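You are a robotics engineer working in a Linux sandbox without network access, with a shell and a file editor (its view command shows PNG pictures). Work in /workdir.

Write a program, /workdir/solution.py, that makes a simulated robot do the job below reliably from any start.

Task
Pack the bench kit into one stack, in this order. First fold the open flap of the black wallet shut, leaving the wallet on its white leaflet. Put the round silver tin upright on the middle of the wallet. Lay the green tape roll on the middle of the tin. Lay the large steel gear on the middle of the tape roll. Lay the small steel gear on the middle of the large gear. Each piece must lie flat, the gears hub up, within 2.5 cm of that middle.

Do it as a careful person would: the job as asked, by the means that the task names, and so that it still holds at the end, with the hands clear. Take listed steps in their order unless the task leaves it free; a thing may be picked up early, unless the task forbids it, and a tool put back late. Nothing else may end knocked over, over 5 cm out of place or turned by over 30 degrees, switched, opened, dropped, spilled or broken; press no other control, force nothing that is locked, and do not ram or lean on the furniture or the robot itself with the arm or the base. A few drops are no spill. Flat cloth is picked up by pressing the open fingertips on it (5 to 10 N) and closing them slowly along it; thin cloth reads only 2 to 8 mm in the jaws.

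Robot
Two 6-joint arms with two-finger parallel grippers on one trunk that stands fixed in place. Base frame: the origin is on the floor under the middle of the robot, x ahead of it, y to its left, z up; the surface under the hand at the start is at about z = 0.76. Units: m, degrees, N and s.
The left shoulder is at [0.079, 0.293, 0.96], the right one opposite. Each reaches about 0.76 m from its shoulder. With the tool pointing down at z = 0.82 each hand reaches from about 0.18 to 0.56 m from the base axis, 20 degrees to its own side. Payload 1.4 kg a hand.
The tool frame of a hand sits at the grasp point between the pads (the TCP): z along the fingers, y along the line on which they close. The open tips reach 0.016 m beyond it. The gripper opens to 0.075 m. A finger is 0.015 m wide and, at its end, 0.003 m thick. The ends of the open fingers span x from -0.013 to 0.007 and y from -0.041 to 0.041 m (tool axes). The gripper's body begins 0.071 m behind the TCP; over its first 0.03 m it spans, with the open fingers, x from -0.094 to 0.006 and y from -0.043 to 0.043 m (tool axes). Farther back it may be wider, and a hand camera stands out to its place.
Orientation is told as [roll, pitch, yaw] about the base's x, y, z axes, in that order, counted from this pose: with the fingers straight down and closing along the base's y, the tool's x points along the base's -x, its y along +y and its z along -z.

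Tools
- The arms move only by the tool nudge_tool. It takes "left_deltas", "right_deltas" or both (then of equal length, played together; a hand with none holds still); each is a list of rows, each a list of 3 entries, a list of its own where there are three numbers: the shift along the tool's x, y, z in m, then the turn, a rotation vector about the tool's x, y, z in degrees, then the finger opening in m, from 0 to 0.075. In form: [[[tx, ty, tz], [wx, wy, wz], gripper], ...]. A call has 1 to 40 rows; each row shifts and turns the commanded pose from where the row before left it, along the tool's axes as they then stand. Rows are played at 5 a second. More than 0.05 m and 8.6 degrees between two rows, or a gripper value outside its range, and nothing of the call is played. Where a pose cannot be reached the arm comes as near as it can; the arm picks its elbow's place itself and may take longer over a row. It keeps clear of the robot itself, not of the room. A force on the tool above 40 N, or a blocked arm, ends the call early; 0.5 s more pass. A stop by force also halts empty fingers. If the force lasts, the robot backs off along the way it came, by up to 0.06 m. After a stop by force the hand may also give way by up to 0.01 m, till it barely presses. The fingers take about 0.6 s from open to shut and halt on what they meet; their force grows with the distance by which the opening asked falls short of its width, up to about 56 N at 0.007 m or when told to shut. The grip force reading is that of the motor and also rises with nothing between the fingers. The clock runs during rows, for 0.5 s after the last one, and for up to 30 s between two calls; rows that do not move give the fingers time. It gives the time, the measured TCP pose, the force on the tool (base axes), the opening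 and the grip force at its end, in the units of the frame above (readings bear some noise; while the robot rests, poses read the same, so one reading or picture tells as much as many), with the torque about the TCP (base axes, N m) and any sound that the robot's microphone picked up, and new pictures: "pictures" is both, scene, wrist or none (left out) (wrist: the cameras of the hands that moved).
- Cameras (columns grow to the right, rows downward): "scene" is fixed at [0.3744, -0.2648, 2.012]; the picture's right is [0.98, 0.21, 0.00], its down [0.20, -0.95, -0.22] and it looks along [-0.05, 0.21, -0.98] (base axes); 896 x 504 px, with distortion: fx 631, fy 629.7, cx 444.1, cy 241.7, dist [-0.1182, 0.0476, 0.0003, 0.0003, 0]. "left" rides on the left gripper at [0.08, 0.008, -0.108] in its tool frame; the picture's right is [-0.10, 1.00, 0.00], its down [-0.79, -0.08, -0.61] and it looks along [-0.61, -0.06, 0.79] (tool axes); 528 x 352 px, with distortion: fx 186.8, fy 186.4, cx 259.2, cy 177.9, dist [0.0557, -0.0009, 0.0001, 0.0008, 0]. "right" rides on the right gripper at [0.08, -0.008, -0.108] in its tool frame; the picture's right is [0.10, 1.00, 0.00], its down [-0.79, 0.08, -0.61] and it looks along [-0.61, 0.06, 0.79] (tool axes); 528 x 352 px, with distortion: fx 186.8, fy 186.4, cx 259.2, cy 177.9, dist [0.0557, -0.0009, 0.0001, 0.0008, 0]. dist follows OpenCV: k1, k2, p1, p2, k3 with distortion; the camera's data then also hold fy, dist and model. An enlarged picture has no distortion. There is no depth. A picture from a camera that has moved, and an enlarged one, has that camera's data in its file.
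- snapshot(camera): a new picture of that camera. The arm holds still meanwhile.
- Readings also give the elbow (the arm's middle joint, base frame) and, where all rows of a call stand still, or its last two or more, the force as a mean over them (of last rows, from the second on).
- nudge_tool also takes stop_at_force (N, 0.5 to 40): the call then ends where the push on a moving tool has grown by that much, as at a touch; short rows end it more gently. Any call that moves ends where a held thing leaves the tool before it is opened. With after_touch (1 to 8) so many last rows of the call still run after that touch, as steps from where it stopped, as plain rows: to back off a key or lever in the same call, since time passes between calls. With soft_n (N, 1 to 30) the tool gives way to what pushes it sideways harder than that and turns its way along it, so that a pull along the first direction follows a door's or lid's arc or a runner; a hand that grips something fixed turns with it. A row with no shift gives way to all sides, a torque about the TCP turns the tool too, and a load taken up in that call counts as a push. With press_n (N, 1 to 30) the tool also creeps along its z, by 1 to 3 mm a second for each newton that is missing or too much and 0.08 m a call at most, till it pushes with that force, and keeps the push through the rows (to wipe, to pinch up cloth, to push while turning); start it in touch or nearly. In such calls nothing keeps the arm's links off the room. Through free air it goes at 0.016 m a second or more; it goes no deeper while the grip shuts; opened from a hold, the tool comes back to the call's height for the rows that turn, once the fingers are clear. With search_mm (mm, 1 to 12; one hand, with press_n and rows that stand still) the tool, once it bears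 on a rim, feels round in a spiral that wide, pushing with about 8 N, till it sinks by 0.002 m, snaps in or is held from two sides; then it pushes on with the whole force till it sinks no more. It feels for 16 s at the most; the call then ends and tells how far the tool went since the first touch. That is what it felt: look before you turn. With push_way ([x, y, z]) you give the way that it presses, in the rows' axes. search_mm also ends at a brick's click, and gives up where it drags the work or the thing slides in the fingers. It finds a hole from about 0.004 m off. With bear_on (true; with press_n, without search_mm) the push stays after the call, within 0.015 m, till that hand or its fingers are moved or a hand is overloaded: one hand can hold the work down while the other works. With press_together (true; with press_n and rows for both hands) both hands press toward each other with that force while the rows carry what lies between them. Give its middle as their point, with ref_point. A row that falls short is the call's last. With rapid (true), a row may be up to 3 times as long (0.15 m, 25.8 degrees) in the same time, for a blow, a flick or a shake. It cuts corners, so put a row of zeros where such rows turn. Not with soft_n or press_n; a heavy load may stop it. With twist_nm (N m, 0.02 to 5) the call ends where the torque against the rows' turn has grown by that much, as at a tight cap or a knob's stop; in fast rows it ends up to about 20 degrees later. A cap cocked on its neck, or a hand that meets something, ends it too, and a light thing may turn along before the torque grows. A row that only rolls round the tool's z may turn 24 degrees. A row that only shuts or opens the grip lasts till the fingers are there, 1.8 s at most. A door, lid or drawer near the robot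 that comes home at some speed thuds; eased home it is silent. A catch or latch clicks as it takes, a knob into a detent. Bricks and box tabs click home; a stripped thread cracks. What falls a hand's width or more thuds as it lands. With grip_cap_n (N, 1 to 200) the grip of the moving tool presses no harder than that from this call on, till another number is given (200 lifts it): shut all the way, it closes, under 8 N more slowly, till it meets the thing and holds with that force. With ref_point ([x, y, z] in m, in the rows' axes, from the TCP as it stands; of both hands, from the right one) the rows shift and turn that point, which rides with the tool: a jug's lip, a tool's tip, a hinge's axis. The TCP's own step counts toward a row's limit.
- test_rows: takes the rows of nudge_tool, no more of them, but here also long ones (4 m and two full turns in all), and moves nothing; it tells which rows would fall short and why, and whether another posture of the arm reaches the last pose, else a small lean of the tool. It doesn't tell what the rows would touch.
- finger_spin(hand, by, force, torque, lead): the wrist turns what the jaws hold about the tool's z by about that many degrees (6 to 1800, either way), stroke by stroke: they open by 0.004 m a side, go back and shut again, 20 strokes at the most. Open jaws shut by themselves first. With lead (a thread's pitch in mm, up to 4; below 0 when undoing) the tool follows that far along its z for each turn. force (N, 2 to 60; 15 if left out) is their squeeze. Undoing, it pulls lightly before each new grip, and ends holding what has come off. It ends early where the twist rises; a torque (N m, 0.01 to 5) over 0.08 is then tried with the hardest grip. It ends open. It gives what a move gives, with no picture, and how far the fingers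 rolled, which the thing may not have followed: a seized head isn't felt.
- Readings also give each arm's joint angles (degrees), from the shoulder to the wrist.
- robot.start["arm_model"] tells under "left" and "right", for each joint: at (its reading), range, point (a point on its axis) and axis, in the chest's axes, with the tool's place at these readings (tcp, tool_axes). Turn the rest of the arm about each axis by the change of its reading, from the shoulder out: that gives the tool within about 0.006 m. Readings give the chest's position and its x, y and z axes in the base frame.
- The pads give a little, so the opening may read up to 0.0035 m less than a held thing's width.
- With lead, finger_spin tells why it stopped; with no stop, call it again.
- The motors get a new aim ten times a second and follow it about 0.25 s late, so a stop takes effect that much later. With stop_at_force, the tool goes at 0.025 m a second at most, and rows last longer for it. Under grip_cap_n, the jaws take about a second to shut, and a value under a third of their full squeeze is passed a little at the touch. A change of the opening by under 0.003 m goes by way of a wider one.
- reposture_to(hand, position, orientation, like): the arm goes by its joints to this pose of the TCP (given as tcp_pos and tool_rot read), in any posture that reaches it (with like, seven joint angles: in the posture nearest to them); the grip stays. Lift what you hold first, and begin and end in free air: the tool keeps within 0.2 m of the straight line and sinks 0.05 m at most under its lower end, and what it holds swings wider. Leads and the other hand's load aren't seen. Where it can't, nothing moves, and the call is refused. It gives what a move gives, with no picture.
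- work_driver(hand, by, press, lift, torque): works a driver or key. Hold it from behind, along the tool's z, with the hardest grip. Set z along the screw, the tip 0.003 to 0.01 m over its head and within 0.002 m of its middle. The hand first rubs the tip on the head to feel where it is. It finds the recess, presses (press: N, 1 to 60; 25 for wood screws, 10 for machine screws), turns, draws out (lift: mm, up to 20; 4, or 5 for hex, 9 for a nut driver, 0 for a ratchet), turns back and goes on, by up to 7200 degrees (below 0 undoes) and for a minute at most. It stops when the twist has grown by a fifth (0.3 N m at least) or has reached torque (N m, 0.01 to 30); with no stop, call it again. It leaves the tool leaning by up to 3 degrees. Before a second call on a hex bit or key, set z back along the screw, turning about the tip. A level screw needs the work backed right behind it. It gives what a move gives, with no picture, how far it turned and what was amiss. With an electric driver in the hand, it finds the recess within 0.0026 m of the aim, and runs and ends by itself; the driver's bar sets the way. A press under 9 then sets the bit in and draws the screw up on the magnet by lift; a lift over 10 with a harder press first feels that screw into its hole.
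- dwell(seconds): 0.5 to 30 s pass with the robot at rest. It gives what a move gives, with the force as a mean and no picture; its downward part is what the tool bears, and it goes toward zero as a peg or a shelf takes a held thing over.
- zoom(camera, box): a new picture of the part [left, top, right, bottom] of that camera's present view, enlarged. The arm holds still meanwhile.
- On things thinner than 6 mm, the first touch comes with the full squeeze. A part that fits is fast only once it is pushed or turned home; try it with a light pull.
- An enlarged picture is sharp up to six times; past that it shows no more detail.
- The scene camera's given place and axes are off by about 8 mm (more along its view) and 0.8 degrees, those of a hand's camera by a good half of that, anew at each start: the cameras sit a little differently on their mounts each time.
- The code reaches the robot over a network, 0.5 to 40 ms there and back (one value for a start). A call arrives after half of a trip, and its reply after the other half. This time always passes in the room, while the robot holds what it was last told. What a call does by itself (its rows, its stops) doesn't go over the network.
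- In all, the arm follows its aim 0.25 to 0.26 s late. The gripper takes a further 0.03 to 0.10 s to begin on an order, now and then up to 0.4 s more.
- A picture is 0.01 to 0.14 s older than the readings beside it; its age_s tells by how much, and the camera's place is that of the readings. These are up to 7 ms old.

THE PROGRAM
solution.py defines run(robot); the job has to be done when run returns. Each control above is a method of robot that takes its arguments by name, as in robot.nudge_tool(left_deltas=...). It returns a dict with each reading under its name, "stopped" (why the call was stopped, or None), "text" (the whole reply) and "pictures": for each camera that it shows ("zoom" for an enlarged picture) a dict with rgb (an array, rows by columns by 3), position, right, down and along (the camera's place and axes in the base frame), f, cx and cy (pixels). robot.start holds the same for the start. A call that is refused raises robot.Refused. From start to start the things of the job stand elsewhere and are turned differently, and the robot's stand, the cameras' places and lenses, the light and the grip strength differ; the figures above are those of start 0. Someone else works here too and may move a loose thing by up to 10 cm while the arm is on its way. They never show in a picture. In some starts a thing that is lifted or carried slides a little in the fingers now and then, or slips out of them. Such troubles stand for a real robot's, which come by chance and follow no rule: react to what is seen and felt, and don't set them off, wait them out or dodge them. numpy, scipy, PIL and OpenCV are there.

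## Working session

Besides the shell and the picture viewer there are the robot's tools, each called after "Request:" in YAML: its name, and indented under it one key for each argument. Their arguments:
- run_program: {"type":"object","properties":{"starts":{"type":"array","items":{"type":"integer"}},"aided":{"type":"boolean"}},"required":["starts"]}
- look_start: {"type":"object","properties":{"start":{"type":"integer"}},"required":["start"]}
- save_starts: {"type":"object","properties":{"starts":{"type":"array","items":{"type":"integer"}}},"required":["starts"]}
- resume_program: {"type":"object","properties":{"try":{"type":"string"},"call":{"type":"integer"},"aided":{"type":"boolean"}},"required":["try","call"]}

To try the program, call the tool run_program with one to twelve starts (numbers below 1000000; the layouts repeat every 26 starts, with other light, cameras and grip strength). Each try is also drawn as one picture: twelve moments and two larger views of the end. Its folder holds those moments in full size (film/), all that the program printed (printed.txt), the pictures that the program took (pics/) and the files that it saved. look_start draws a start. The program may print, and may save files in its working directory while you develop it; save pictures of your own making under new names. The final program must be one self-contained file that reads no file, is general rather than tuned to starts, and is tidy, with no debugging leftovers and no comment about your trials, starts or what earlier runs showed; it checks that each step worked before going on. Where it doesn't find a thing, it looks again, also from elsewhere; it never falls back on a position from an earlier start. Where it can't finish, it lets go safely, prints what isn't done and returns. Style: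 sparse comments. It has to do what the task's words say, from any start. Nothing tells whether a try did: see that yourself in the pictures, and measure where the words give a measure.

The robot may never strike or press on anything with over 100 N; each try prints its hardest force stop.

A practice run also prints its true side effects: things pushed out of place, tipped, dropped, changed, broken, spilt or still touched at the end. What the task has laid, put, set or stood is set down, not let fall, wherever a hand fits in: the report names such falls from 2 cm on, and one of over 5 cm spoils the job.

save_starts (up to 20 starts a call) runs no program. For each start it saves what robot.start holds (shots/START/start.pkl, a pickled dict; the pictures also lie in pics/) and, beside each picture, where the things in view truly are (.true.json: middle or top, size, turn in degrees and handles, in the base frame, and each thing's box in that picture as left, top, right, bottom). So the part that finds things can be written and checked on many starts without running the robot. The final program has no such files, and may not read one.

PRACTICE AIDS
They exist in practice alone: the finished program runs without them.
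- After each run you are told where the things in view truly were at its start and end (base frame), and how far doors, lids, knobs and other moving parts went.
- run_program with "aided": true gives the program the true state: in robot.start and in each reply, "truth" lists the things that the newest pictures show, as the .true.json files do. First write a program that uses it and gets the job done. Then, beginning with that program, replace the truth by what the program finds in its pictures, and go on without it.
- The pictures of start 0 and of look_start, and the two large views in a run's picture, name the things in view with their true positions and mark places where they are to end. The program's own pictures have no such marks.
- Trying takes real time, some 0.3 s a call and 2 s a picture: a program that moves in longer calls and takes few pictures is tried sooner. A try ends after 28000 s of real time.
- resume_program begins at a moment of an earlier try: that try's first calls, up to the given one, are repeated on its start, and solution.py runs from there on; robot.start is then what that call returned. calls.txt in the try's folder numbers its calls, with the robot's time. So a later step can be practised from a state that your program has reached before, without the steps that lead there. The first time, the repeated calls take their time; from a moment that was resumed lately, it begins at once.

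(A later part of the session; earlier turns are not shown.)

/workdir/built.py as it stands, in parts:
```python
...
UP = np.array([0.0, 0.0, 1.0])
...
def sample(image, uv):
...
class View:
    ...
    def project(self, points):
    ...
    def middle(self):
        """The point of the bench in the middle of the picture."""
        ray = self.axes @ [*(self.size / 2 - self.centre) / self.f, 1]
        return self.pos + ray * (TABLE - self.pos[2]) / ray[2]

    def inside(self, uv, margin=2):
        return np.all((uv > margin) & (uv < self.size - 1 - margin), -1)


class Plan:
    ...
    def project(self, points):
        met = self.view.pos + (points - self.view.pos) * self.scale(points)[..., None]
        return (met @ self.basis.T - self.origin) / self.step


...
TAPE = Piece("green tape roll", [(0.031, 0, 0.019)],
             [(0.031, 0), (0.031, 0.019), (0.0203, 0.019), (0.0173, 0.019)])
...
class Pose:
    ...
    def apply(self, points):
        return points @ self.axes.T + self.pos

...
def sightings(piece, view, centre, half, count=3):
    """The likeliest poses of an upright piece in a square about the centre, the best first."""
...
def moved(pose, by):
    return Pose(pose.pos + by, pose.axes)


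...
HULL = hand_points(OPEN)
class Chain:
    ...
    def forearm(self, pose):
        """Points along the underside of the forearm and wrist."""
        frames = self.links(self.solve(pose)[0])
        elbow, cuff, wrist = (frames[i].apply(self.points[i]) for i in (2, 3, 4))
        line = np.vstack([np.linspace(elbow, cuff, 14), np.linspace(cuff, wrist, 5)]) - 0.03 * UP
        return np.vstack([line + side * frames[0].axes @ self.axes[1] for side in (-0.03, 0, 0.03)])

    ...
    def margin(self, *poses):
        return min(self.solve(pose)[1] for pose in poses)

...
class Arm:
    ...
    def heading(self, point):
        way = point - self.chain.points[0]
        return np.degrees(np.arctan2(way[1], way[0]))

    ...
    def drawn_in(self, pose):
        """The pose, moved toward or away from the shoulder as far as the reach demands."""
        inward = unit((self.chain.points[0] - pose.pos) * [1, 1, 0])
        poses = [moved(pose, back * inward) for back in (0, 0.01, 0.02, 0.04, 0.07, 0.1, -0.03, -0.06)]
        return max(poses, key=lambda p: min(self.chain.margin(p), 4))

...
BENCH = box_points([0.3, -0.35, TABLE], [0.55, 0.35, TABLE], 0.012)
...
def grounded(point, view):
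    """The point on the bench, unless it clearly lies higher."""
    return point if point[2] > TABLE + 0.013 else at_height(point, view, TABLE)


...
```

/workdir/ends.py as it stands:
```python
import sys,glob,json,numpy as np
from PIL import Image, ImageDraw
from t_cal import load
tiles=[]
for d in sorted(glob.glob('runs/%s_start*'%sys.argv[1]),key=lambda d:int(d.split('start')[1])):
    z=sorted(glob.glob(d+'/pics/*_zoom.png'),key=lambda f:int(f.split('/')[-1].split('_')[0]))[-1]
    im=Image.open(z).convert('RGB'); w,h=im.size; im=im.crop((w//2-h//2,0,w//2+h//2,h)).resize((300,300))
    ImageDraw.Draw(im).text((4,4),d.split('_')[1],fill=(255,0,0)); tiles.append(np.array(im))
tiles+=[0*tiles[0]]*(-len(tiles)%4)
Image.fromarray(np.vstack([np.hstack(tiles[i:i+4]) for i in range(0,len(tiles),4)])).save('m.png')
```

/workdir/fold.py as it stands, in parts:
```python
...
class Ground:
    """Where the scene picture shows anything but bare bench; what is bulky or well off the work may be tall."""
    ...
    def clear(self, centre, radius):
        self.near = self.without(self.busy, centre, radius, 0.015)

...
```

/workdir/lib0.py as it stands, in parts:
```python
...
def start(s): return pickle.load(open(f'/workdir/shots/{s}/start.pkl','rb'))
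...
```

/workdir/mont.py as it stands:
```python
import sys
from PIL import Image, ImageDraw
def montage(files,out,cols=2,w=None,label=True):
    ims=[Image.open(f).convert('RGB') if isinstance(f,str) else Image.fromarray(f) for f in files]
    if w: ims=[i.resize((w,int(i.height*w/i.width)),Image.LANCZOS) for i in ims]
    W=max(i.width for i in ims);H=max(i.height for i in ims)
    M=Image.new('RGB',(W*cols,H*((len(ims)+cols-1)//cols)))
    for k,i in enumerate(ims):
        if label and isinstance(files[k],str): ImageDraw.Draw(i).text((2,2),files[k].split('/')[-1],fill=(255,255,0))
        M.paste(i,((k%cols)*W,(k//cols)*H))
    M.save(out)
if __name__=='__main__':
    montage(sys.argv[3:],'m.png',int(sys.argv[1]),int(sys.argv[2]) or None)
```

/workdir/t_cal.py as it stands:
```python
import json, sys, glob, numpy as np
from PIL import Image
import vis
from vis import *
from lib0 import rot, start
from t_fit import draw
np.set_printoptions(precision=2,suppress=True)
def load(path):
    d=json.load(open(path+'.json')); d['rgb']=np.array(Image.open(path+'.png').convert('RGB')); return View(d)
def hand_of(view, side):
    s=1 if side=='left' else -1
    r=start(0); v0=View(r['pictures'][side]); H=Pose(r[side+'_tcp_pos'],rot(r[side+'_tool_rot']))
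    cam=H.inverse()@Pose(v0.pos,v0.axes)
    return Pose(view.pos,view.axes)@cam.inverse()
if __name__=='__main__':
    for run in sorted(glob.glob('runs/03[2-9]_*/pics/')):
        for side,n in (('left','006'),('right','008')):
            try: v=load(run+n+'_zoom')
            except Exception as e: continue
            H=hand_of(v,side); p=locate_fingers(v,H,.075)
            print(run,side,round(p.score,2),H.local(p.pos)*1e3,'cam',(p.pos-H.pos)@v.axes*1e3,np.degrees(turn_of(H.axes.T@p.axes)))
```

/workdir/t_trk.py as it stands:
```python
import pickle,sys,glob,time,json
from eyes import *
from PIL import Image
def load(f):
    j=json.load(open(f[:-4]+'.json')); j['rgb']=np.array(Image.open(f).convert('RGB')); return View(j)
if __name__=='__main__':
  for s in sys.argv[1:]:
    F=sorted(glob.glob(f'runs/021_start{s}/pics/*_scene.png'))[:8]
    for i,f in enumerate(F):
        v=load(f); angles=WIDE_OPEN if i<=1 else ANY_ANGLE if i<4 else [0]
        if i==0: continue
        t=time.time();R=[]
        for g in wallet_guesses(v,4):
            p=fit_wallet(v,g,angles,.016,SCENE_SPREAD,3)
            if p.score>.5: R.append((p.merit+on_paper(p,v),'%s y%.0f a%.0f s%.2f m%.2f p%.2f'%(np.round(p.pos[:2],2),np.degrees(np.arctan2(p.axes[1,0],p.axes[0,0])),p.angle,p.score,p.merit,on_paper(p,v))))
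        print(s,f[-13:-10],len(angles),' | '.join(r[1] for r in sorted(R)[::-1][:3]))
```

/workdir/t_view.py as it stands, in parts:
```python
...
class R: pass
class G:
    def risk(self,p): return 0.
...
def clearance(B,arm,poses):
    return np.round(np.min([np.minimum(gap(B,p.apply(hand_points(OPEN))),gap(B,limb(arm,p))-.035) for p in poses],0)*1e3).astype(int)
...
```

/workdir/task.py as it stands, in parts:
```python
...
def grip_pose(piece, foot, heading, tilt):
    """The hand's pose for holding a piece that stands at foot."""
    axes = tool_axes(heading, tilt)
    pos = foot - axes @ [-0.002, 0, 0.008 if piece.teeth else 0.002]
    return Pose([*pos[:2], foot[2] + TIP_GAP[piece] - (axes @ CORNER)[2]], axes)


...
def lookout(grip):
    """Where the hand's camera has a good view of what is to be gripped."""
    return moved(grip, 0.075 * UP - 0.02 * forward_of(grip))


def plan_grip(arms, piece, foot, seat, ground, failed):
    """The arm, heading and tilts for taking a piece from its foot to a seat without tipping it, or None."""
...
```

```bash
cd /workdir; python3 ends.py 058 && for d in runs/058_*; do echo $d $(grep test_rows $d/calls.txt | awk '{printf "%s:%s ",$1,$2}') "|" $(grep -c snapshot $d/calls.txt); done; ls runs/058_start212/film; cat arm.py
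```

```text
runs/058_start206 187:303.7 228:366.0 263:419.9 279:447.9 314:499.3 | 13
runs/058_start207 127:218.9 165:273.6 202:331.5 237:379.2 | 10
runs/058_start208 129:216.3 177:285.7 216:341.2 254:393.4 255:393.4 | 10
runs/058_start209 137:227.5 180:289.9 216:343.6 217:343.7 248:393.8 285:448.6 | 11
runs/058_start210 121:209.4 163:270.3 198:324.7 234:378.3 | 10
runs/058_start211 132:220.2 180:283.9 212:325.6 251:385.7 286:436.1 | 11
runs/058_start212 119:196.0 174:276.5 190:299.7 203:315.1 240:365.5 279:417.8 | 12
runs/058_start213 208:354.0 252:420.4 288:469.2 324:518.9 | 11
runs/058_start214 161:260.3 162:260.3 181:281.1 198:301.0 251:362.7 292:418.9 326:462.9 | 15
runs/058_start215 129:211.0 175:277.2 212:329.9 228:359.0 270:418.1 | 11
runs/058_start223 132:215.2 173:275.5 217:340.2 255:392.3 | 10
runs/058_start228 304:508.4 348:571.9 382:618.8 383:618.9 415:669.0 439:703.1 474:754.3 | 15
00_0s.png
01_18s.png
02_53s.png
03_91s.png
04_120s.png
05_145s.png
06_175s.png
07_217s.png
08_273s.png
09_349s.png
10_416s.png
11_468s.png
from vis import *

DOWN = np.diag([-1.0, 1.0, -1.0])
OPEN = 0.075
CLEAR = TABLE + 0.235
PARK = np.radians([-70, 5, 92, 62, 90, 0])
STICK = np.radians([0.2, 0, 0.34, 0.2, 0.22, 0.18])
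CREEP = 0.1


class Failed(Exception):
    """A step did not work out."""


def tool_axes(heading, tilt, spin=0.0):
    """Fingers pointing down, leaned by tilt toward the heading, then spun about themselves (degrees)."""
    return Rotation.from_euler("ZYZ", [heading, -tilt, spin], degrees=True).as_matrix() @ DOWN


def moved(pose, by):
    return Pose(pose.pos + by, pose.axes)


def cross(a, b):
    return np.array([a[1] * b[2] - a[2] * b[1], a[2] * b[0] - a[0] * b[2], a[0] * b[1] - a[1] * b[0]])


def angle_about(axis, a, b):
    return np.arctan2(axis @ cross(a, b), a @ b - (a @ axis) * (b @ axis))


def finger_points(side, width, step=0.004):
    points = []
    for z in np.arange(0.016, -0.067, -step):
        thick = np.interp(z, [-0.054, -0.014, 0.016], [0.026, 0.006, 0.0025])
        back = np.interp(z, [-0.052, -0.039, -0.012, 0.016], [-0.095, -0.06, -0.03, -0.004])
        for x in np.linspace(0.0065, back, 2 + int((0.0065 - back) / (2 * step))):
            points += [[x, side * (width / 2 + t), z] for t in (0, thick)]
    return np.array(points)


def box_points(low, high, step=0.025):
    grid = [np.linspace(a, b, 2 + int((b - a) / step)) for a, b in zip(low, high)]
    return np.stack(np.meshgrid(*grid), -1).reshape(-1, 3)


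BODY = np.vstack([box_points([-0.095, -0.043, -0.086], [0.006, 0.043, -0.066]),
                  box_points([-0.074, -0.029, -0.21], [-0.016, 0.029, -0.1], 0.03),
                  box_points([-0.01, 0, -0.125], [0.06, 0, -0.125])[::4],
                  box_points([0.071, -0.022, -0.138], [0.101, 0.022, -0.108], 0.05)])


def hand_points(width):
    return np.vstack([finger_points(-1, width, 0.008), finger_points(1, width, 0.008), BODY])


HULL = hand_points(OPEN)


class Chain:
    """Kinematics of an arm with a swivel, three parallel joints and a wrist of two crossing ones."""

    def __init__(self, start, side):
        model = start["arm_model"][side]
        chest = Pose(start["chest position"], np.array(start["chest axes"]).T)
        used = [i for i, axis in enumerate(model["axis"]) if np.linalg.norm(axis) > 0.5]
        self.zero = np.radians(model["at"])[used]
        self.low, self.high = np.radians(model["range"])[used].T
        points = chest.apply(np.array(model["point"])[used])
        axes = unit(np.array(model["axis"])[used] @ chest.axes.T)
        axes[1:4] = pitch = unit(axes[1] - axes[0] * (axes[0] @ axes[1]))
        axes[4] = unit(axes[4] - pitch * (pitch @ axes[4]))
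        axes[5] = unit(axes[5] - axes[4] * (axes[4] @ axes[5]))
        points[4:] = points[5] + axes[5] * (axes[5] @ (points[4] - points[5]))
        self.points, self.axes = points - np.outer((points - points[0]) @ pitch, pitch), axes
        tool = chest @ Pose(model["tcp"], np.array(model["tool_axes"]).T)
        self.tool = Pose(tool.pos, Rotation.from_matrix(tool.axes).as_matrix())

    def links(self, q):
        frames = [Pose([0, 0, 0])]
        for axis, point, angle in zip(self.axes, self.points, q - self.zero):
            spin = turn(axis * angle)
            frames.append(frames[-1] @ Pose(point - spin @ point, spin))
        return frames[1:]

    def forward(self, q):
        return self.links(q)[-1] @ self.tool

    def forearm(self, pose):
        """Points along the underside of the forearm and wrist."""
        frames = self.links(self.solve(pose)[0])
        elbow, cuff, wrist = (frames[i].apply(self.points[i]) for i in (2, 3, 4))
        line = np.vstack([np.linspace(elbow, cuff, 14), np.linspace(cuff, wrist, 5)]) - 0.03 * UP
        return np.vstack([line + side * frames[0].axes @ self.axes[1] for side in (-0.03, 0, 0.03)])

    def solve(self, pose):
        """Joint angles for a pose, and the room left there (degrees to a limit, or mm of reach)."""
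        foot, shoulder, elbow, cuff, wrist, _ = self.points
        swivel, pitch, _, _, yaw, roll = self.axes
        goal = pose.apply(self.tool.local(wrist)) - foot
        first = angle_about(swivel, wrist - foot, goal)
        back = turn(-first * swivel)
        rest = back @ pose.axes @ self.tool.axes.T
        total = angle_about(pitch, cross(pitch, roll), cross(pitch, rest @ roll))
        rest = turn(-total * pitch) @ rest
        fifth = angle_about(yaw, roll, rest @ roll)
        sixth = angle_about(roll, yaw, turn(-fifth * yaw) @ rest @ yaw)
        span = back @ goal + foot + turn(total * pitch) @ (cuff - wrist) - shoulder
        upper, lower = elbow - shoulder, cuff - elbow
        a, b, c = (np.sqrt(v @ v) for v in (upper, lower, span))
        bend = angle_about(pitch, upper, lower)
        third = np.sign(bend) * np.arccos(np.clip((c * c - a * a - b * b) / (2 * a * b), -1, 0.998)) - bend
        second = angle_about(pitch, upper + turn(third * pitch) @ lower, span)
        q = self.zero + [first, second, third, total - second - third, fifth, sixth]
        q = (q + np.pi) % (2 * np.pi) - np.pi
        return q, min(np.degrees(np.minimum(q - self.low, self.high - q).min()), 700 * (a + b - c))

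    def slopes(self, q):
        """How the tool's place changes with each joint's angle."""
        return np.array([self.forward(q + 1e-4 * e).pos - self.forward(q).pos for e in np.eye(6)]) / 1e-4

    def margin(self, *poses):
        return min(self.solve(pose)[1] for pose in poses)

    def sticking(self, q):
        """How far each joint's aim has to lead before it slips; for the shoulder that grows with the reach."""
        wrist = self.forward(q).apply(self.tool.local(self.points[4]))
        return STICK + [0, 0.035 * np.hypot(*(wrist - self.points[1])[:2]), 0, 0, 0, 0]


class Arm:
    def __init__(self, robot, side):
        self.robot, self.side, self.outward = robot, side, 1 if side == "left" else -1
        self.chain = Chain(robot.start, side)
        self.read(robot.start)
        self.aim, self.bias, self.axes, self.opening = self.q.copy(), np.zeros(3), self.pose.axes, OPEN
        self.mount, self.camera, self.lens = Pose([0, 0, 0]), None, None
        self.drift, self.other = np.zeros(3), None

    def read(self, reply):
        side = self.side
        axes = Rotation.from_euler("xyz", reply[side + "_tool_rot"], degrees=True).as_matrix() @ DOWN
        self.pose = Pose(reply[side + "_tcp_pos"], axes)
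        self.q = self.chain.solve(self.pose)[0]
        self.width, self.joints = reply[side + "_gripper_width"], reply[side + "_joint angles"]
        self.force = np.array(reply[side + "_force"])  #D

    @property
    def here(self):
        """The tool's measured place, with the attitude that it was last given."""
        return Pose(self.pose.pos, self.axes)

    def heading(self, point):
        way = point - self.chain.points[0]
        return np.degrees(np.arctan2(way[1], way[0]))

    def rows(self, path):
        poses = [self.chain.forward(q) for q in (self.aim, *path)]
        steps = [a.inverse() @ b for a, b in zip(poses, poses[1:])]
        rows = [[step.pos.tolist(), np.degrees(turn_of(step.axes)).tolist(), float(self.opening)] for step in steps]
        return {self.side + "_deltas": rows}

    def play(self, path, **options):
        """Send one row for each set of joint angles."""
        path = np.clip(path, self.chain.low + 0.02, self.chain.high - 0.02)
        for first in range(0, len(path), 40):
            part = path[first:first + 40]
            try:
                reply = self.robot.nudge_tool(**self.rows(part), **options)
            except self.robot.Refused as error:
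                raise Failed(f"the {self.side} arm refused a move: {error}") from error
            self.read(reply)
            self.aim = part[-1]
            odd = [l for l in reply["text"].splitlines() if not l.startswith(("left_", "right_", "time", "chest", "stops so far")) and "allow a turn" not in l]  #D
            if odd: print("         TEXT", *odd)  #D
            behind_aim = np.linalg.norm(self.chain.forward(self.aim).pos - self.pose.pos)
            if reply["stopped"] or "out of reach" in reply["text"] or behind_aim > 0.05:
                print("STOP", reply["time"], self.width)  #D
                self.other.read(reply)
                for arm in (self, self.other):
                    arm.reset(arm.q)
                raise Failed(f"the {self.side} arm did not get through ({reply['stopped'] or 'held back'})")

    def reset(self, q):
        """Give a pose outright, since a stop leaves the robot's own aim unknown for both arms."""
        pose = self.chain.forward(q)
        angles = Rotation.from_matrix(pose.axes @ DOWN).as_euler("xyz", degrees=True)
        self.aim, self.axes, self.bias = q.copy(), pose.axes, np.zeros(3)
        with suppress(self.robot.Refused):
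            self.read(self.robot.reposture_to(hand=self.side, position=pose.pos.tolist(),
                                              orientation=angles.tolist(), like=list(self.joints)))

    def reaches(self, *poses):
        """Whether the arm can travel to the first pose and on through the others without meeting the robot."""
        goals = [self.chain.solve(pose)[0] for pose in poses]
        with suppress(self.robot.Refused):
            return "fall short" not in self.robot.test_rows(**self.rows(self.way_to(goals[0]) + goals[1:]))["text"]
        return True

    def between(self, goals, bend=0.2):
        """Joint angles in short enough steps from the present aim through the goals; bend limits the elbow's."""
        path, q = [], self.aim
        for goal in goals:
            poses = [self.chain.forward(q + (goal - q) * t) for t in np.linspace(0, 1, 5)]
            moves = [a.inverse() @ b for a, b in zip(poses, poses[1:])]
            size = max(max(np.linalg.norm(m.pos) / 0.04, np.linalg.norm(turn_of(m.axes)) / 0.13) for m in moves)
            count = int(np.ceil(max(1, 4 * size, abs(goal - q)[2] / bend)))
            path += [q + (goal - q) * (i + 1) / count for i in range(count)]
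            q = goal
        return path

    def move(self, *poses, step=0.02, free=True, firm=False):
        """Straight lines through the poses, with the aim ahead by what the joints' friction takes up.

        What a free move misses by is made up for in the following ones. In a firm move, a joint
        that already trails by more than its friction explains keeps that lead.
        """
        path, last, before = [], self.pose, self.q
        offset = self.chain.solve(moved(last, self.bias))[0] - before
        most = self.chain.sticking(before) + 0.02 * firm
        lead = np.clip(self.aim - before - offset, -most, most)
        kept = lead * firm
        for pose in poses:
            spin = turn_of(pose.axes @ last.axes.T)
            count = int(np.ceil(max(np.linalg.norm(pose.pos - last.pos) / step, np.linalg.norm(spin) / 0.1, 1)))
            for t in np.arange(1, count + 1) / count:
                stop = Pose(last.pos + t * (pose.pos - last.pos), turn(t * spin) @ last.axes)
                q, room = self.chain.solve(stop)
                if room < -4:
                    raise Failed(f"out of the {self.side} arm's reach")
                most = self.chain.sticking(q)
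                ahead = np.clip(lead + (1 / CREEP - 1) * (q - before), np.minimum(-most, kept), np.maximum(most, kept))
                if abs(ahead - lead)[1] > 0.006:
                    path.append(before + offset + ahead)
                offset = self.chain.solve(moved(stop, self.bias))[0] - q
                path.append(q + offset + ahead)
                before, lead = q, ahead
            last = pose
        self.play(self.between(path, 0.033))
        self.axes = self.axes if firm else last.axes
        if free:
            if room < 40 or np.linalg.norm(last.pos - self.pose.pos) > 0.005:
                self.rest()
            self.bias = np.clip(self.bias + 0.35 * np.clip(last.pos - self.pose.pos, -0.006, 0.006), -0.008, 0.008)
        print("         nudge" if firm else "         move", np.round((self.pose.pos - last.pos) * 1e3, 1), np.round(self.bias * 1e3, 1), "" if free else "c", "lag", np.round(np.degrees(self.aim - self.q)[:4], 2), "lead", np.round(np.degrees(lead)[:4], 2), "room %.0f" % room)  #D

    def rest(self):
        """Let the arm stop swinging, so that its readings and its camera's pictures agree."""
        for _ in range(4):
            before = self.pose.pos
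            self.read(self.robot.dwell(seconds=0.5))
            if np.linalg.norm(self.pose.pos - before) < 0.001:
                break
            print("         rest", np.round((self.pose.pos - before) * 1e3, 1))  #D

    def shift(self, by, **options):
        self.move(moved(self.here, by), **options)

    def nudge(self, pos, free=True, step=0.0045):
        """A short, slow correction that leaves the attitude as it is."""
        self.move(Pose(pos, self.pose.axes), step=step, free=free, firm=True)

    def settle(self, pos, level=0.001, height=0.002, tries=3):
        """Go to a place, correcting until the soft joints have brought the tool there."""
        for _ in range(tries):
            miss = pos - self.pose.pos
            if np.hypot(*miss[:2]) < level and abs(miss[2]) < height:
                break
            self.nudge(pos)

    def follow(self, pose):
        """One short, slow step that may push something light."""
        self.move(pose, step=0.007, free=False)
        if np.linalg.norm(pose.pos - self.pose.pos) > 0.016:
            raise Failed(f"something is in the way of the {self.side} hand")

    def lower(self, pos, beyond=0.0, step=0.0045):
        """Sink to a place and that far beyond it; True if something stalls the tool on the way."""
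        short = 0.0
        trace = []  #D
        for _ in range(20):
            height = self.pose.pos[2]
            gap = height - pos[2]
            if gap + beyond < 0.0015:
                break
            sink = min(gap - 0.008, 0.02) if gap > 0.013 else min(gap + beyond, max(gap, 0.005))
            if short > 0.003:
                sink = min(sink, 0.004)
                self.press(sink)
            else:
                self.nudge(np.r_[pos[:2], height - sink], gap > 0.013, step)
            sunk = height - self.pose.pos[2]
            short = max(short + sink - sunk, 0) if sunk < 0.7 * sink else 0.0
            trace.append("%.1f(%.1f)" % ((self.pose.pos[2] - pos[2]) * 1e3, (sink - sunk) * 1e3))  #D
            if short > 0.009 and sunk < 0.4 * sink:
                print("      stall", *trace, np.round((self.pose.pos - pos)[:2] * 1e3, 1))  #D
                return True
        print("      lower", *trace, np.round((self.pose.pos - pos)[:2] * 1e3, 1))  #D
        return False

    def ease(self, pos, above):
        """Come to just above a place by turning few joints, which then slip one way only and keep the line.

        Swivel and wrist bring the tool onto the shoulder's arc through the place; the shoulder alone then lowers it.
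        """
        turned, corrections = [0, 1, 3], 0
        trace = []  #D
        for _ in range(24):
            miss, slopes = pos - self.pose.pos, self.chain.slopes(self.q)[turned]
            gap, turns = -miss[2], np.linalg.solve(slopes.T, miss)
            aside = turns * np.linalg.norm(slopes - np.outer(slopes[:, 2] / slopes[1, 2], slopes[1]), axis=1)
            trace.append("%.1f(%.1f %.1f)" % (gap * 1e3, aside[0] * 1e3, aside[2] * 1e3))  #D
            if gap < above:
                break
            step = np.zeros(6)
            if gap > 0.008 and np.abs(aside).max() > 0.0012 and corrections < 6:
                corrections += 1
                step[turned] = turns * (np.abs(aside) > 0.0012) * np.minimum(0.7, 0.002 / np.maximum(np.abs(aside), 1e-6))
            else:
                step[1] = -np.interp(gap, [0.009, 0.02], [0.002, 0.006]) / slopes[1, 2]
            self.play([self.aim + step / 2, self.aim + step])
        print("         ease", *trace, "room %.0f" % self.chain.margin(self.pose))  #D

    def press(self, depth):
        """Take up the joints' friction and sink the aim in the way that makes a blocked tool push straight down."""
        slope = self.chain.slopes(self.aim)[:, 2]
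        most = self.chain.sticking(self.q) * (np.abs(slope) > 0.05)
        slack = -np.sign(slope) * most - np.clip(self.aim - self.q, -most, most)
        self.play([self.aim + slack - depth * slope / (slope @ slope)])

    def grip(self, opening, **options):
        self.opening = float(np.clip(opening, 0, OPEN))
        self.play([self.aim] * 2, **options)

    def drawn_in(self, pose):
        """The pose, moved toward or away from the shoulder as far as the reach demands."""
        inward = unit((self.chain.points[0] - pose.pos) * [1, 1, 0])
        poses = [moved(pose, back * inward) for back in (0, 0.01, 0.02, 0.04, 0.07, 0.1, -0.03, -0.06)]
        return max(poses, key=lambda p: min(self.chain.margin(p), 4))

    def raised(self, q):
        """The joint angles with the shoulder drawn back until the whole hand is clear of the bench's things."""
        while self.chain.forward(q).apply(HULL)[:, 2].min() < CLEAR and q[1] > self.chain.low[1] + 0.1:
            q = q - [0, 0.02, 0, 0, 0, 0]
        return q

    def back_off(self):
        """Lift the fingers off whatever they touch and draw them back along themselves."""
        if self.pose.pos[2] < TABLE + 0.14:
            lifted = self.drawn_in(moved(self.here, 0.025 * UP))
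            with suppress(Failed):
                self.move(lifted, self.drawn_in(moved(lifted, -0.06 * lifted.axes[:, 2])), free=False)

    def way_to(self, q):
        """Rise, cross high above the bench, drawn in if the way round is long, and sink to joint angles."""
        wide = abs(q[0] - self.aim[0]) > 0.7
        stops = [self.raised(self.aim), *(np.r_[a[0], PARK[1:]] for a in (self.aim, q) if wide), self.raised(q)]
        way = [self.raised(a + t * (b - a)) for a, b in zip(stops, stops[1:])
               for t in np.linspace(0, 1, 2 + int(np.abs(b - a).max() / 0.4))[1:]]
        return [stops[0], *way, q]

    def swing(self, q):
        self.play(self.between(self.way_to(q)))
        self.axes = self.chain.forward(q).axes

    @property
    def parked(self):
        return np.abs(self.aim - PARK).max() < 0.01

    def park(self):
        if not self.parked:
            self.swing(PARK)

    def withdraw(self):
        """Park, first swinging away from the other arm while rising."""
        lifted = self.drawn_in(moved(self.here, 0.025 * UP))
        self.move(lifted, free=False)
        self.play(self.between([self.raised(self.aim - [0.3, 0, 0, 0, 0, 0])]))
        self.park()

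    def travel(self, pose):
        """Go to a pose from anywhere; the way down is made in short steps, to notice a touch."""
        if self.chain.margin(pose) < 0:
            raise Failed(f"out of the {self.side} arm's reach")
        if self.parked:
            self.reset(PARK)
        above = self.chain.solve(self.drawn_in(moved(pose, 0.05 * UP)))[0]
        high = self.raised(above)
        self.swing(high)
        count = max(0, 1 + int((self.pose.pos[2] - pose.pos[2] - 0.05) / 0.04))
        for stop in [self.chain.forward(q) for q in np.linspace(high, above, count + 1)[1:]] + [pose]:
            self.move(stop)
            if np.linalg.norm(stop.pos - self.pose.pos) > 0.015:
                self.move(stop, step=0.007, free=False)
            if np.linalg.norm(stop.pos - self.pose.pos) > 0.02:
                raise Failed(f"something is in the way of the {self.side} arm")

    def carry(self, pose):
        """Round the shoulder to a pose, all the way at its height or the present one, whichever is greater."""
        height = max(pose.pos[2], self.pose.pos[2])
        ends = [self.drawn_in(Pose([*p.pos[:2], height], p.axes)) for p in (self.here, pose)]
        first, last = (self.chain.solve(end)[0] for end in ends)
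        count = 2 + int(np.linalg.norm(ends[1].pos - ends[0].pos) / 0.08)
        way = [self.chain.forward(q) for q in np.linspace(first, last, count)]
        self.move(*(Pose([*p.pos[:2], height], p.axes) for p in way), pose)

    def upright(self, points):
        """The least leaning attitude in which the tool comfortably reaches all points."""
        choices = [tool_axes(self.heading(points[0]), tilt) for tilt in range(15, 58, 3)]
        return max(choices, key=lambda axes: min(self.chain.margin(*(Pose(p, axes) for p in points)), 20))
```

View /workdir/m.png

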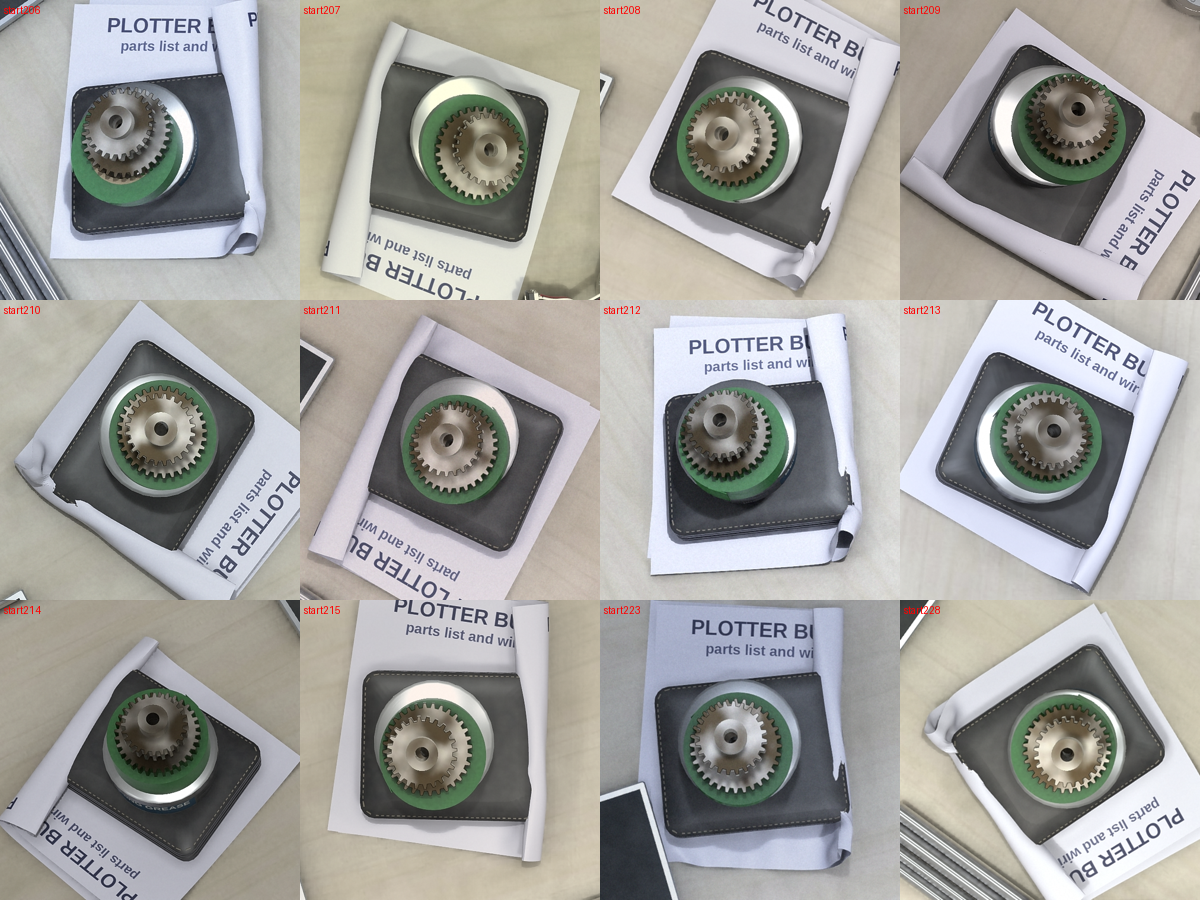

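View /workdir/runs/058_start212/film.png

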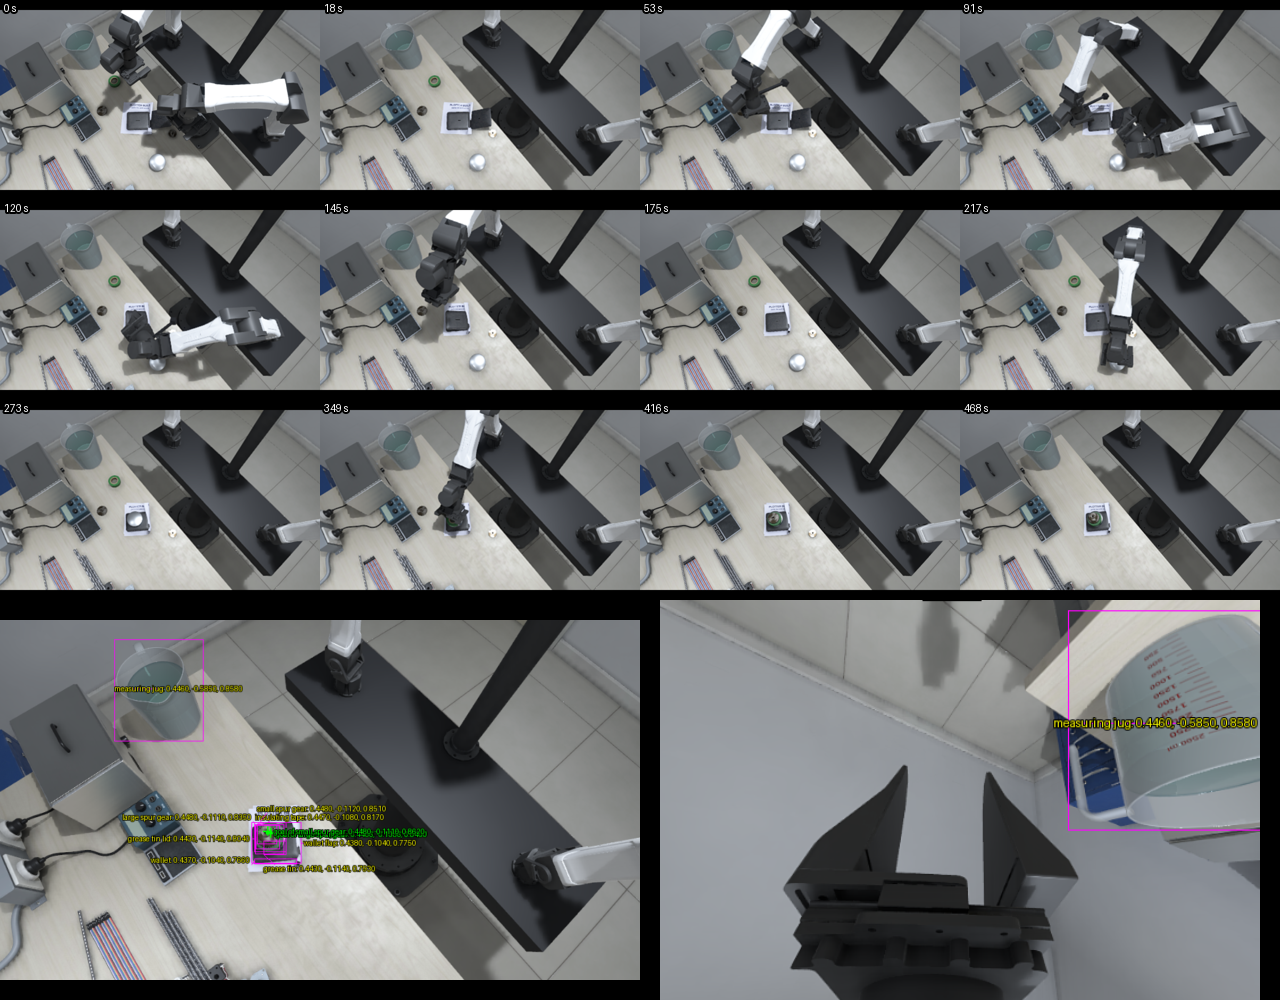

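```bash
cd /workdir && cat > t_retry.py <<'E'
import sys,glob,json,re,numpy as np
from PIL import Image
from mont import montage
d='runs/%s_start%s'%(sys.argv[1],sys.argv[2]); a,b=int(sys.argv[3]),int(sys.argv[4])
calls=[l.split() for l in open(d+'/calls.txt')]
pic=[c for c in calls if c[3] in('zoom','snapshot')]
fs=sorted([f for f in glob.glob(d+'/pics/*.png') if not f.split('/')[-1].startswith('000')],key=lambda f:int(f.split('/')[-1].split('_')[0]))
assert len(fs)==len(pic),(len(fs),len(pic))
print(' '.join(c[0]+':'+c[3][:2] for c in calls[a-1:b]))
sel=[f for c,f in zip(pic,fs) if a<=int(c[0])<=b]
print([ (c[0],f.split('/')[-1]) for c,f in zip(pic,fs) if a<=int(c[0])<=b])
montage(sel,'m.png',4,380)
E
python3 t_retry.py 058 212 170 214
```

```text
170:sn 171:zo 172:zo 173:zo 174:te 175:re 176:nu 177:nu 178:nu 179:nu 180:nu 181:zo 182:nu 183:nu 184:zo 185:nu 186:nu 187:sn 188:zo 189:zo 190:te 191:re 192:nu 193:nu 194:nu 195:dw 196:nu 197:re 198:re 199:nu 200:sn 201:zo 202:zo 203:te 204:re 205:nu 206:nu 207:nu 208:nu 209:nu 210:zo 211:nu 212:nu 213:zo 214:nu
[('170', '200_scene.png'), ('171', '201_zoom.png'), ('172', '202_zoom.png'), ('173', '203_zoom.png'), ('181', '211_zoom.png'), ('184', '215_zoom.png'), ('187', '218_scene.png'), ('188', '219_zoom.png'), ('189', '220_zoom.png'), ('200', '231_scene.png'), ('201', '232_zoom.png'), ('202', '233_zoom.png'), ('210', '241_zoom.png'), ('213', '244_zoom.png')]
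```

View /workdir/m.png

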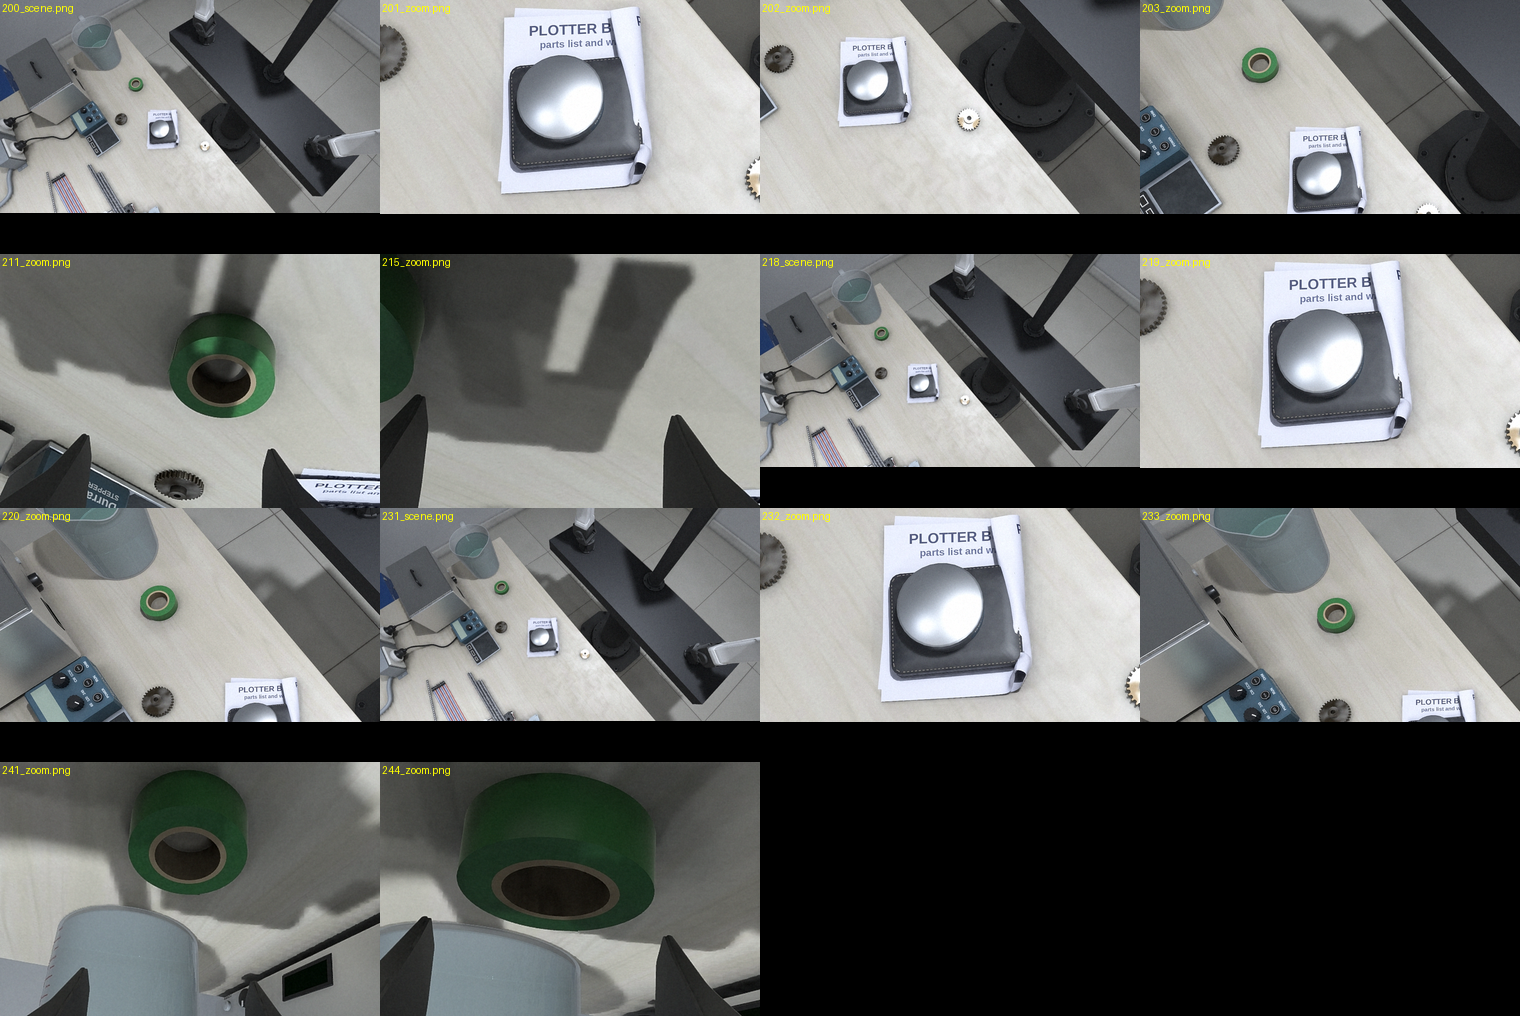

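```bash
cd /workdir && sed -n 20,60p t_view.py; cat t_jug.py | head -50; cat t_tall.py | head -40; grep -n "class Plan" -A22 vis.py srch.py wal.py
```

```text
def limb(arm,pose):
    c=arm.chain;q=c.solve(pose)[0];P=Pose([0,0,0]);pts=[]
    for axis,point,angle in zip(c.axes,c.points,q-c.zero):
        pts.append(P.apply(point)); s=turn(axis*angle); P=P@Pose(point-s@point,s)
    return np.vstack([np.linspace(pts[2],pts[3],10),np.linspace(pts[3],pts[4],4)])
def gap(B,pts):
    L=B.local(pts); jug=np.hypot(np.maximum(np.hypot(L[:,0],L[:,1]-.02)-.085,0),np.maximum(L[:,2]-.956,0))
    bath=np.linalg.norm(np.maximum(np.abs(L-[.26,0.03,.76])-[.1,.14,.17],0),axis=1)
    return np.array([jug.min(),bath.min()])
def clearance(B,arm,poses):
    return np.round(np.min([np.minimum(gap(B,p.apply(hand_points(OPEN))),gap(B,limb(arm,p))-.035) for p in poses],0)*1e3).astype(int)
def parked(n):
    for d in sorted(glob.glob(f'runs/02[1-57-9]_start{n}')+glob.glob(f'runs/0[3-9]?_start{n}'))[::-1]:
        f=[x for x in sorted(glob.glob(d+'/pics/*scene.png')) if not x.split('/')[-1].startswith('000')]
        if f: return load(f[0])
if __name__=='__main__':
  for n in [int(a) for a in sys.argv[1:]] or range(26):
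    r=R();r.start=start(n);T=truth(n);arms=[Arm(r,'left'),Arm(r,'right')]
    if 'wallet flap' not in T: print(n,'no');continue
    y=np.radians(T['wallet']['yaw']);hinge=Pose(T['wallet flap']['pivot'],turn(y*UP));angle=T['wallet flap']['now']
    for a in arms:
        v=View(r.start['pictures'][a.side]);a.camera=a.pose.inverse()@Pose(v.pos,v.axes)
    t=time.time(); B=bench(n); v=parked(n); g=G()
    if v:
        g=Ground(v,hinge.pos,hinge.pos)
        for x, radius in ((-0.08, 0.075), (-0.04, 0.075), (0, 0.055), (-0.055 * np.cos(np.radians(angle)), 0.05)): g.clear(hinge.apply(np.array([x, 0, 0])), radius)
    s,h,u=plan_fold(arms,hinge,angle,g)
    print(n,'g' if v else '',*s.info.values(),h and h.info,u,end=' ')
    vp=viewpoint(s.arm,hinge@s.entry(angle)[0],hinge,angle,h,g)
    print('      gaps stroke',clearance(B,s.arm,[hinge@p for p in s.entry(angle)]),'view',clearance(B,s.arm,[vp]),'hold',h and clearance(B,arms[s.arm is arms[0]],[hinge@h]),round(time.time()-t,1))
from t_view import *
from task import *
from PIL import Image
import pickle
r=R(); r.start=start(13); arms=[Arm(r,'left'),Arm(r,'right')]; arm=arms[1]
v=load('runs/038_start143/pics/239_scene.png')
wallet=np.array([0.544,0.018,0.771]); foot=np.array([0.422,-0.428,0.76])
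g=Ground(v,wallet,foot); g.clear(foot,LARGE.radius+.012)
B=Pose([.39,-.58,0])
for turned in range(-60,61,15):
    out=[]
    for tilt in (24,33,42):
        p=grip_pose(LARGE,foot,arm.heading(foot)+turned,tilt)
        cloud=np.vstack([p.apply(HULL),arm.chain.forearm(p)])
        out.append('%5.1f %s'%(g.risk(cloud),clearance(B,arm,[p,arm.drawn_in(lookout(p))])))
    print(turned,*out,sep=' | ')
im=np.hstack([g.plan.rgb,np.dstack([np.clip(g.tall*100,0,255),g.near*200,0*g.near]).astype(np.uint8)])
p=grip_pose(LARGE,foot,arm.heading(foot)-60,33)
for c in ((p.apply(HULL)[:,:2]-g.plan.origin)/g.plan.step).astype(int): im[c[1],c[0]]=im[c[1],c[0]+500]=(0,0,255)
Image.fromarray(im[:300]).resize((1800,540)).save('m1.png')
from fold import *
from t_trk import load
import glob,json
from PIL import Image
fs=[]
for d in sorted(glob.glob('runs/025_start*'))+['runs/021_start6']:
    f=sorted(glob.glob(d+'/pics/*scene.png'))[0]
    f=[x for x in sorted(glob.glob(d+'/pics/*scene.png')) if not x.split('/')[-1].startswith('000')][0]
    v=load(f); n=int(d.split('start')[1])
    from lib0 import truth
    T=truth(n); spot=np.array(T['wallet']['centre'])
    g=Ground(v,spot); g.clear(spot,0.08)
    im=g.plan.rgb.astype(float); im[...,0]=im[...,0]*(1-.6*g.tall)+150*g.tall; im[...,2]=im[...,2]*(1-.5*g.near)+120*g.near
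    Image.fromarray(im.astype(np.uint8).transpose(1,0,2)[::-1,::-1]).save(f'/tmp/tall{n}.png'); fs.append(f'/tmp/tall{n}.png')
print(*fs)
vis.py:109:class Plan:
vis.py-110-    """A picture redrawn on the plane through a centre that faces up, or some other way."""
vis.py-111-
vis.py-112-    def __init__(self, view, centre, half, step, normal=UP):
vis.py-113-        self.view, self.step, self.normal, self.level = view, step, normal, centre @ normal
vis.py-114-        first = np.array([1.0, 0, 0]) if normal is UP else unit(np.cross(view.axes[:, 1], normal))
vis.py-115-        self.basis = np.array([first, np.cross(normal, first)])
vis.py-116-        self.origin = self.basis @ centre - half
vis.py-117-        grid = np.dstack(np.meshgrid(*(self.origin[:, None] + step * np.arange(int(2 * half / step)))))
vis.py-118-        uv = view.project(grid @ self.basis + self.level * normal)
vis.py-119-        shrink = step / view.pixel(centre)
vis.py-120-        source = blur(view.rgb, 0.4 * shrink) if shrink > 1.5 else view.rgb
vis.py-121-        self.rgb, self.valid = sample(source, uv), view.inside(uv, 1)
vis.py-122-        self.rgb[~self.valid] = 0
vis.py-123-        self.covered = sample(view.mask, uv) > 0
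vis.py-124-
vis.py-125-    def edges(self, sigma=0.8):
vis.py-126-        inner = cv2.erode(self.valid.astype(np.uint8), np.ones((7, 7), np.uint8))
vis.py-127-        return edge_field(self.rgb, sigma) * (inner * ~self.covered)[..., None]
vis.py-128-
vis.py-129-    def scale(self, points):
vis.py-130-        """How much larger things at those points are drawn than they are."""
vis.py-131-        return (self.level - self.view.pos @ self.normal) / ((points - self.view.pos) @ self.normal)
```

```bash
cd /workdir && cat > t_212.py <<'E'
from t_view import *
from task import *
from PIL import Image
r=R(); r.start=start(4); arms=[Arm(r,'left'),Arm(r,'right')]; arm=arms[1]
for a in arms: a.reaches=lambda *p:True
d='runs/058_start212/pics/'
wallet=np.array([0.39,-0.075,0.771]); seat=np.array([.443,-.114,.807]); failed=[]
B=Pose([.44,-.58,0]); ims=[]
for sc,zo in (('200','203'),('218','220'),('231','233')):
    v=load(d+sc+'_scene'); z=load(d+zo+'_zoom')
    uv=v.project(BENCH); z.tint=v.tint=np.median(sample(v.rgb,uv[v.inside(uv)]),0)+8.
    foot=grounded(max(sightings(TAPE,z,z.middle(),.36),key=lambda p:p.score).pos,z)
    g=Ground(v,wallet,foot); g.clear(foot,TAPE.radius+.012)
    a,h,t,e=plan_grip(arms,TAPE,foot,seat,g,failed)
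    print(sc,foot,a.side,h-a.heading(foot),t,e); failed.append((a,h))
    for turned in range(-60,61,15):
        out=[]
        for tilt in (15,24,33,42):
            p=grip_pose(TAPE,foot,arm.heading(foot)+turned,tilt); lo=arm.drawn_in(lookout(p))
            cloud=np.vstack([p.apply(HULL),arm.chain.forearm(p)])
            out.append('%5.1f %4d %4d r%3d'%(g.risk(cloud),clearance(B,arm,[p])[0],clearance(B,arm,[lo,moved(lo,.05*UP),moved(lo,.1*UP)])[0],arm.chain.margin(p)))
        print('%4d'%turned,*out,sep=' | ')
    im=np.hstack([g.plan.rgb,np.dstack([np.clip(g.tall*100,0,255),g.near*200,0*g.near]).astype(np.uint8)])
    p=grip_pose(TAPE,foot,h,t)
    for c in ((np.vstack([p.apply(HULL),arm.chain.forearm(p)])[:,:2]-g.plan.origin)/g.plan.step).astype(int): im[c[1],c[0]]=im[c[1],c[0]+500]=(0,0,255)
    for an in np.linspace(0,6.28,80):
        c=((B.pos[:2]+[0,.02]+.085*np.array([np.cos(an),np.sin(an)])-g.plan.origin)/g.plan.step).astype(int); im[c[1],c[0]]=im[c[1],c[0]+500]=(255,255,255)
    ims.append(np.hstack([im[:220,130:380],im[:220,630:880]]))
Image.fromarray(np.vstack(ims[1:])).resize((1250,1100)).save('m.png')
E
python3 t_212.py
```

```text
Traceback (most recent call last):
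  File "/workdir/t_212.py", line 10, in <module>
    v=load(d+sc+'_scene'); z=load(d+zo+'_zoom')
  File "/workdir/t_trk.py", line 5, in load
    j=json.load(open(f[:-4]+'.json')); j['rgb']=np.array(Image.open(f).convert('RGB')); return View(j)
                ~~~~^^^^^^^^^^^^^^^^
FileNotFoundError: [Errno 2] No such file or directory: 'runs/058_start212/pics/200_s.json'
```

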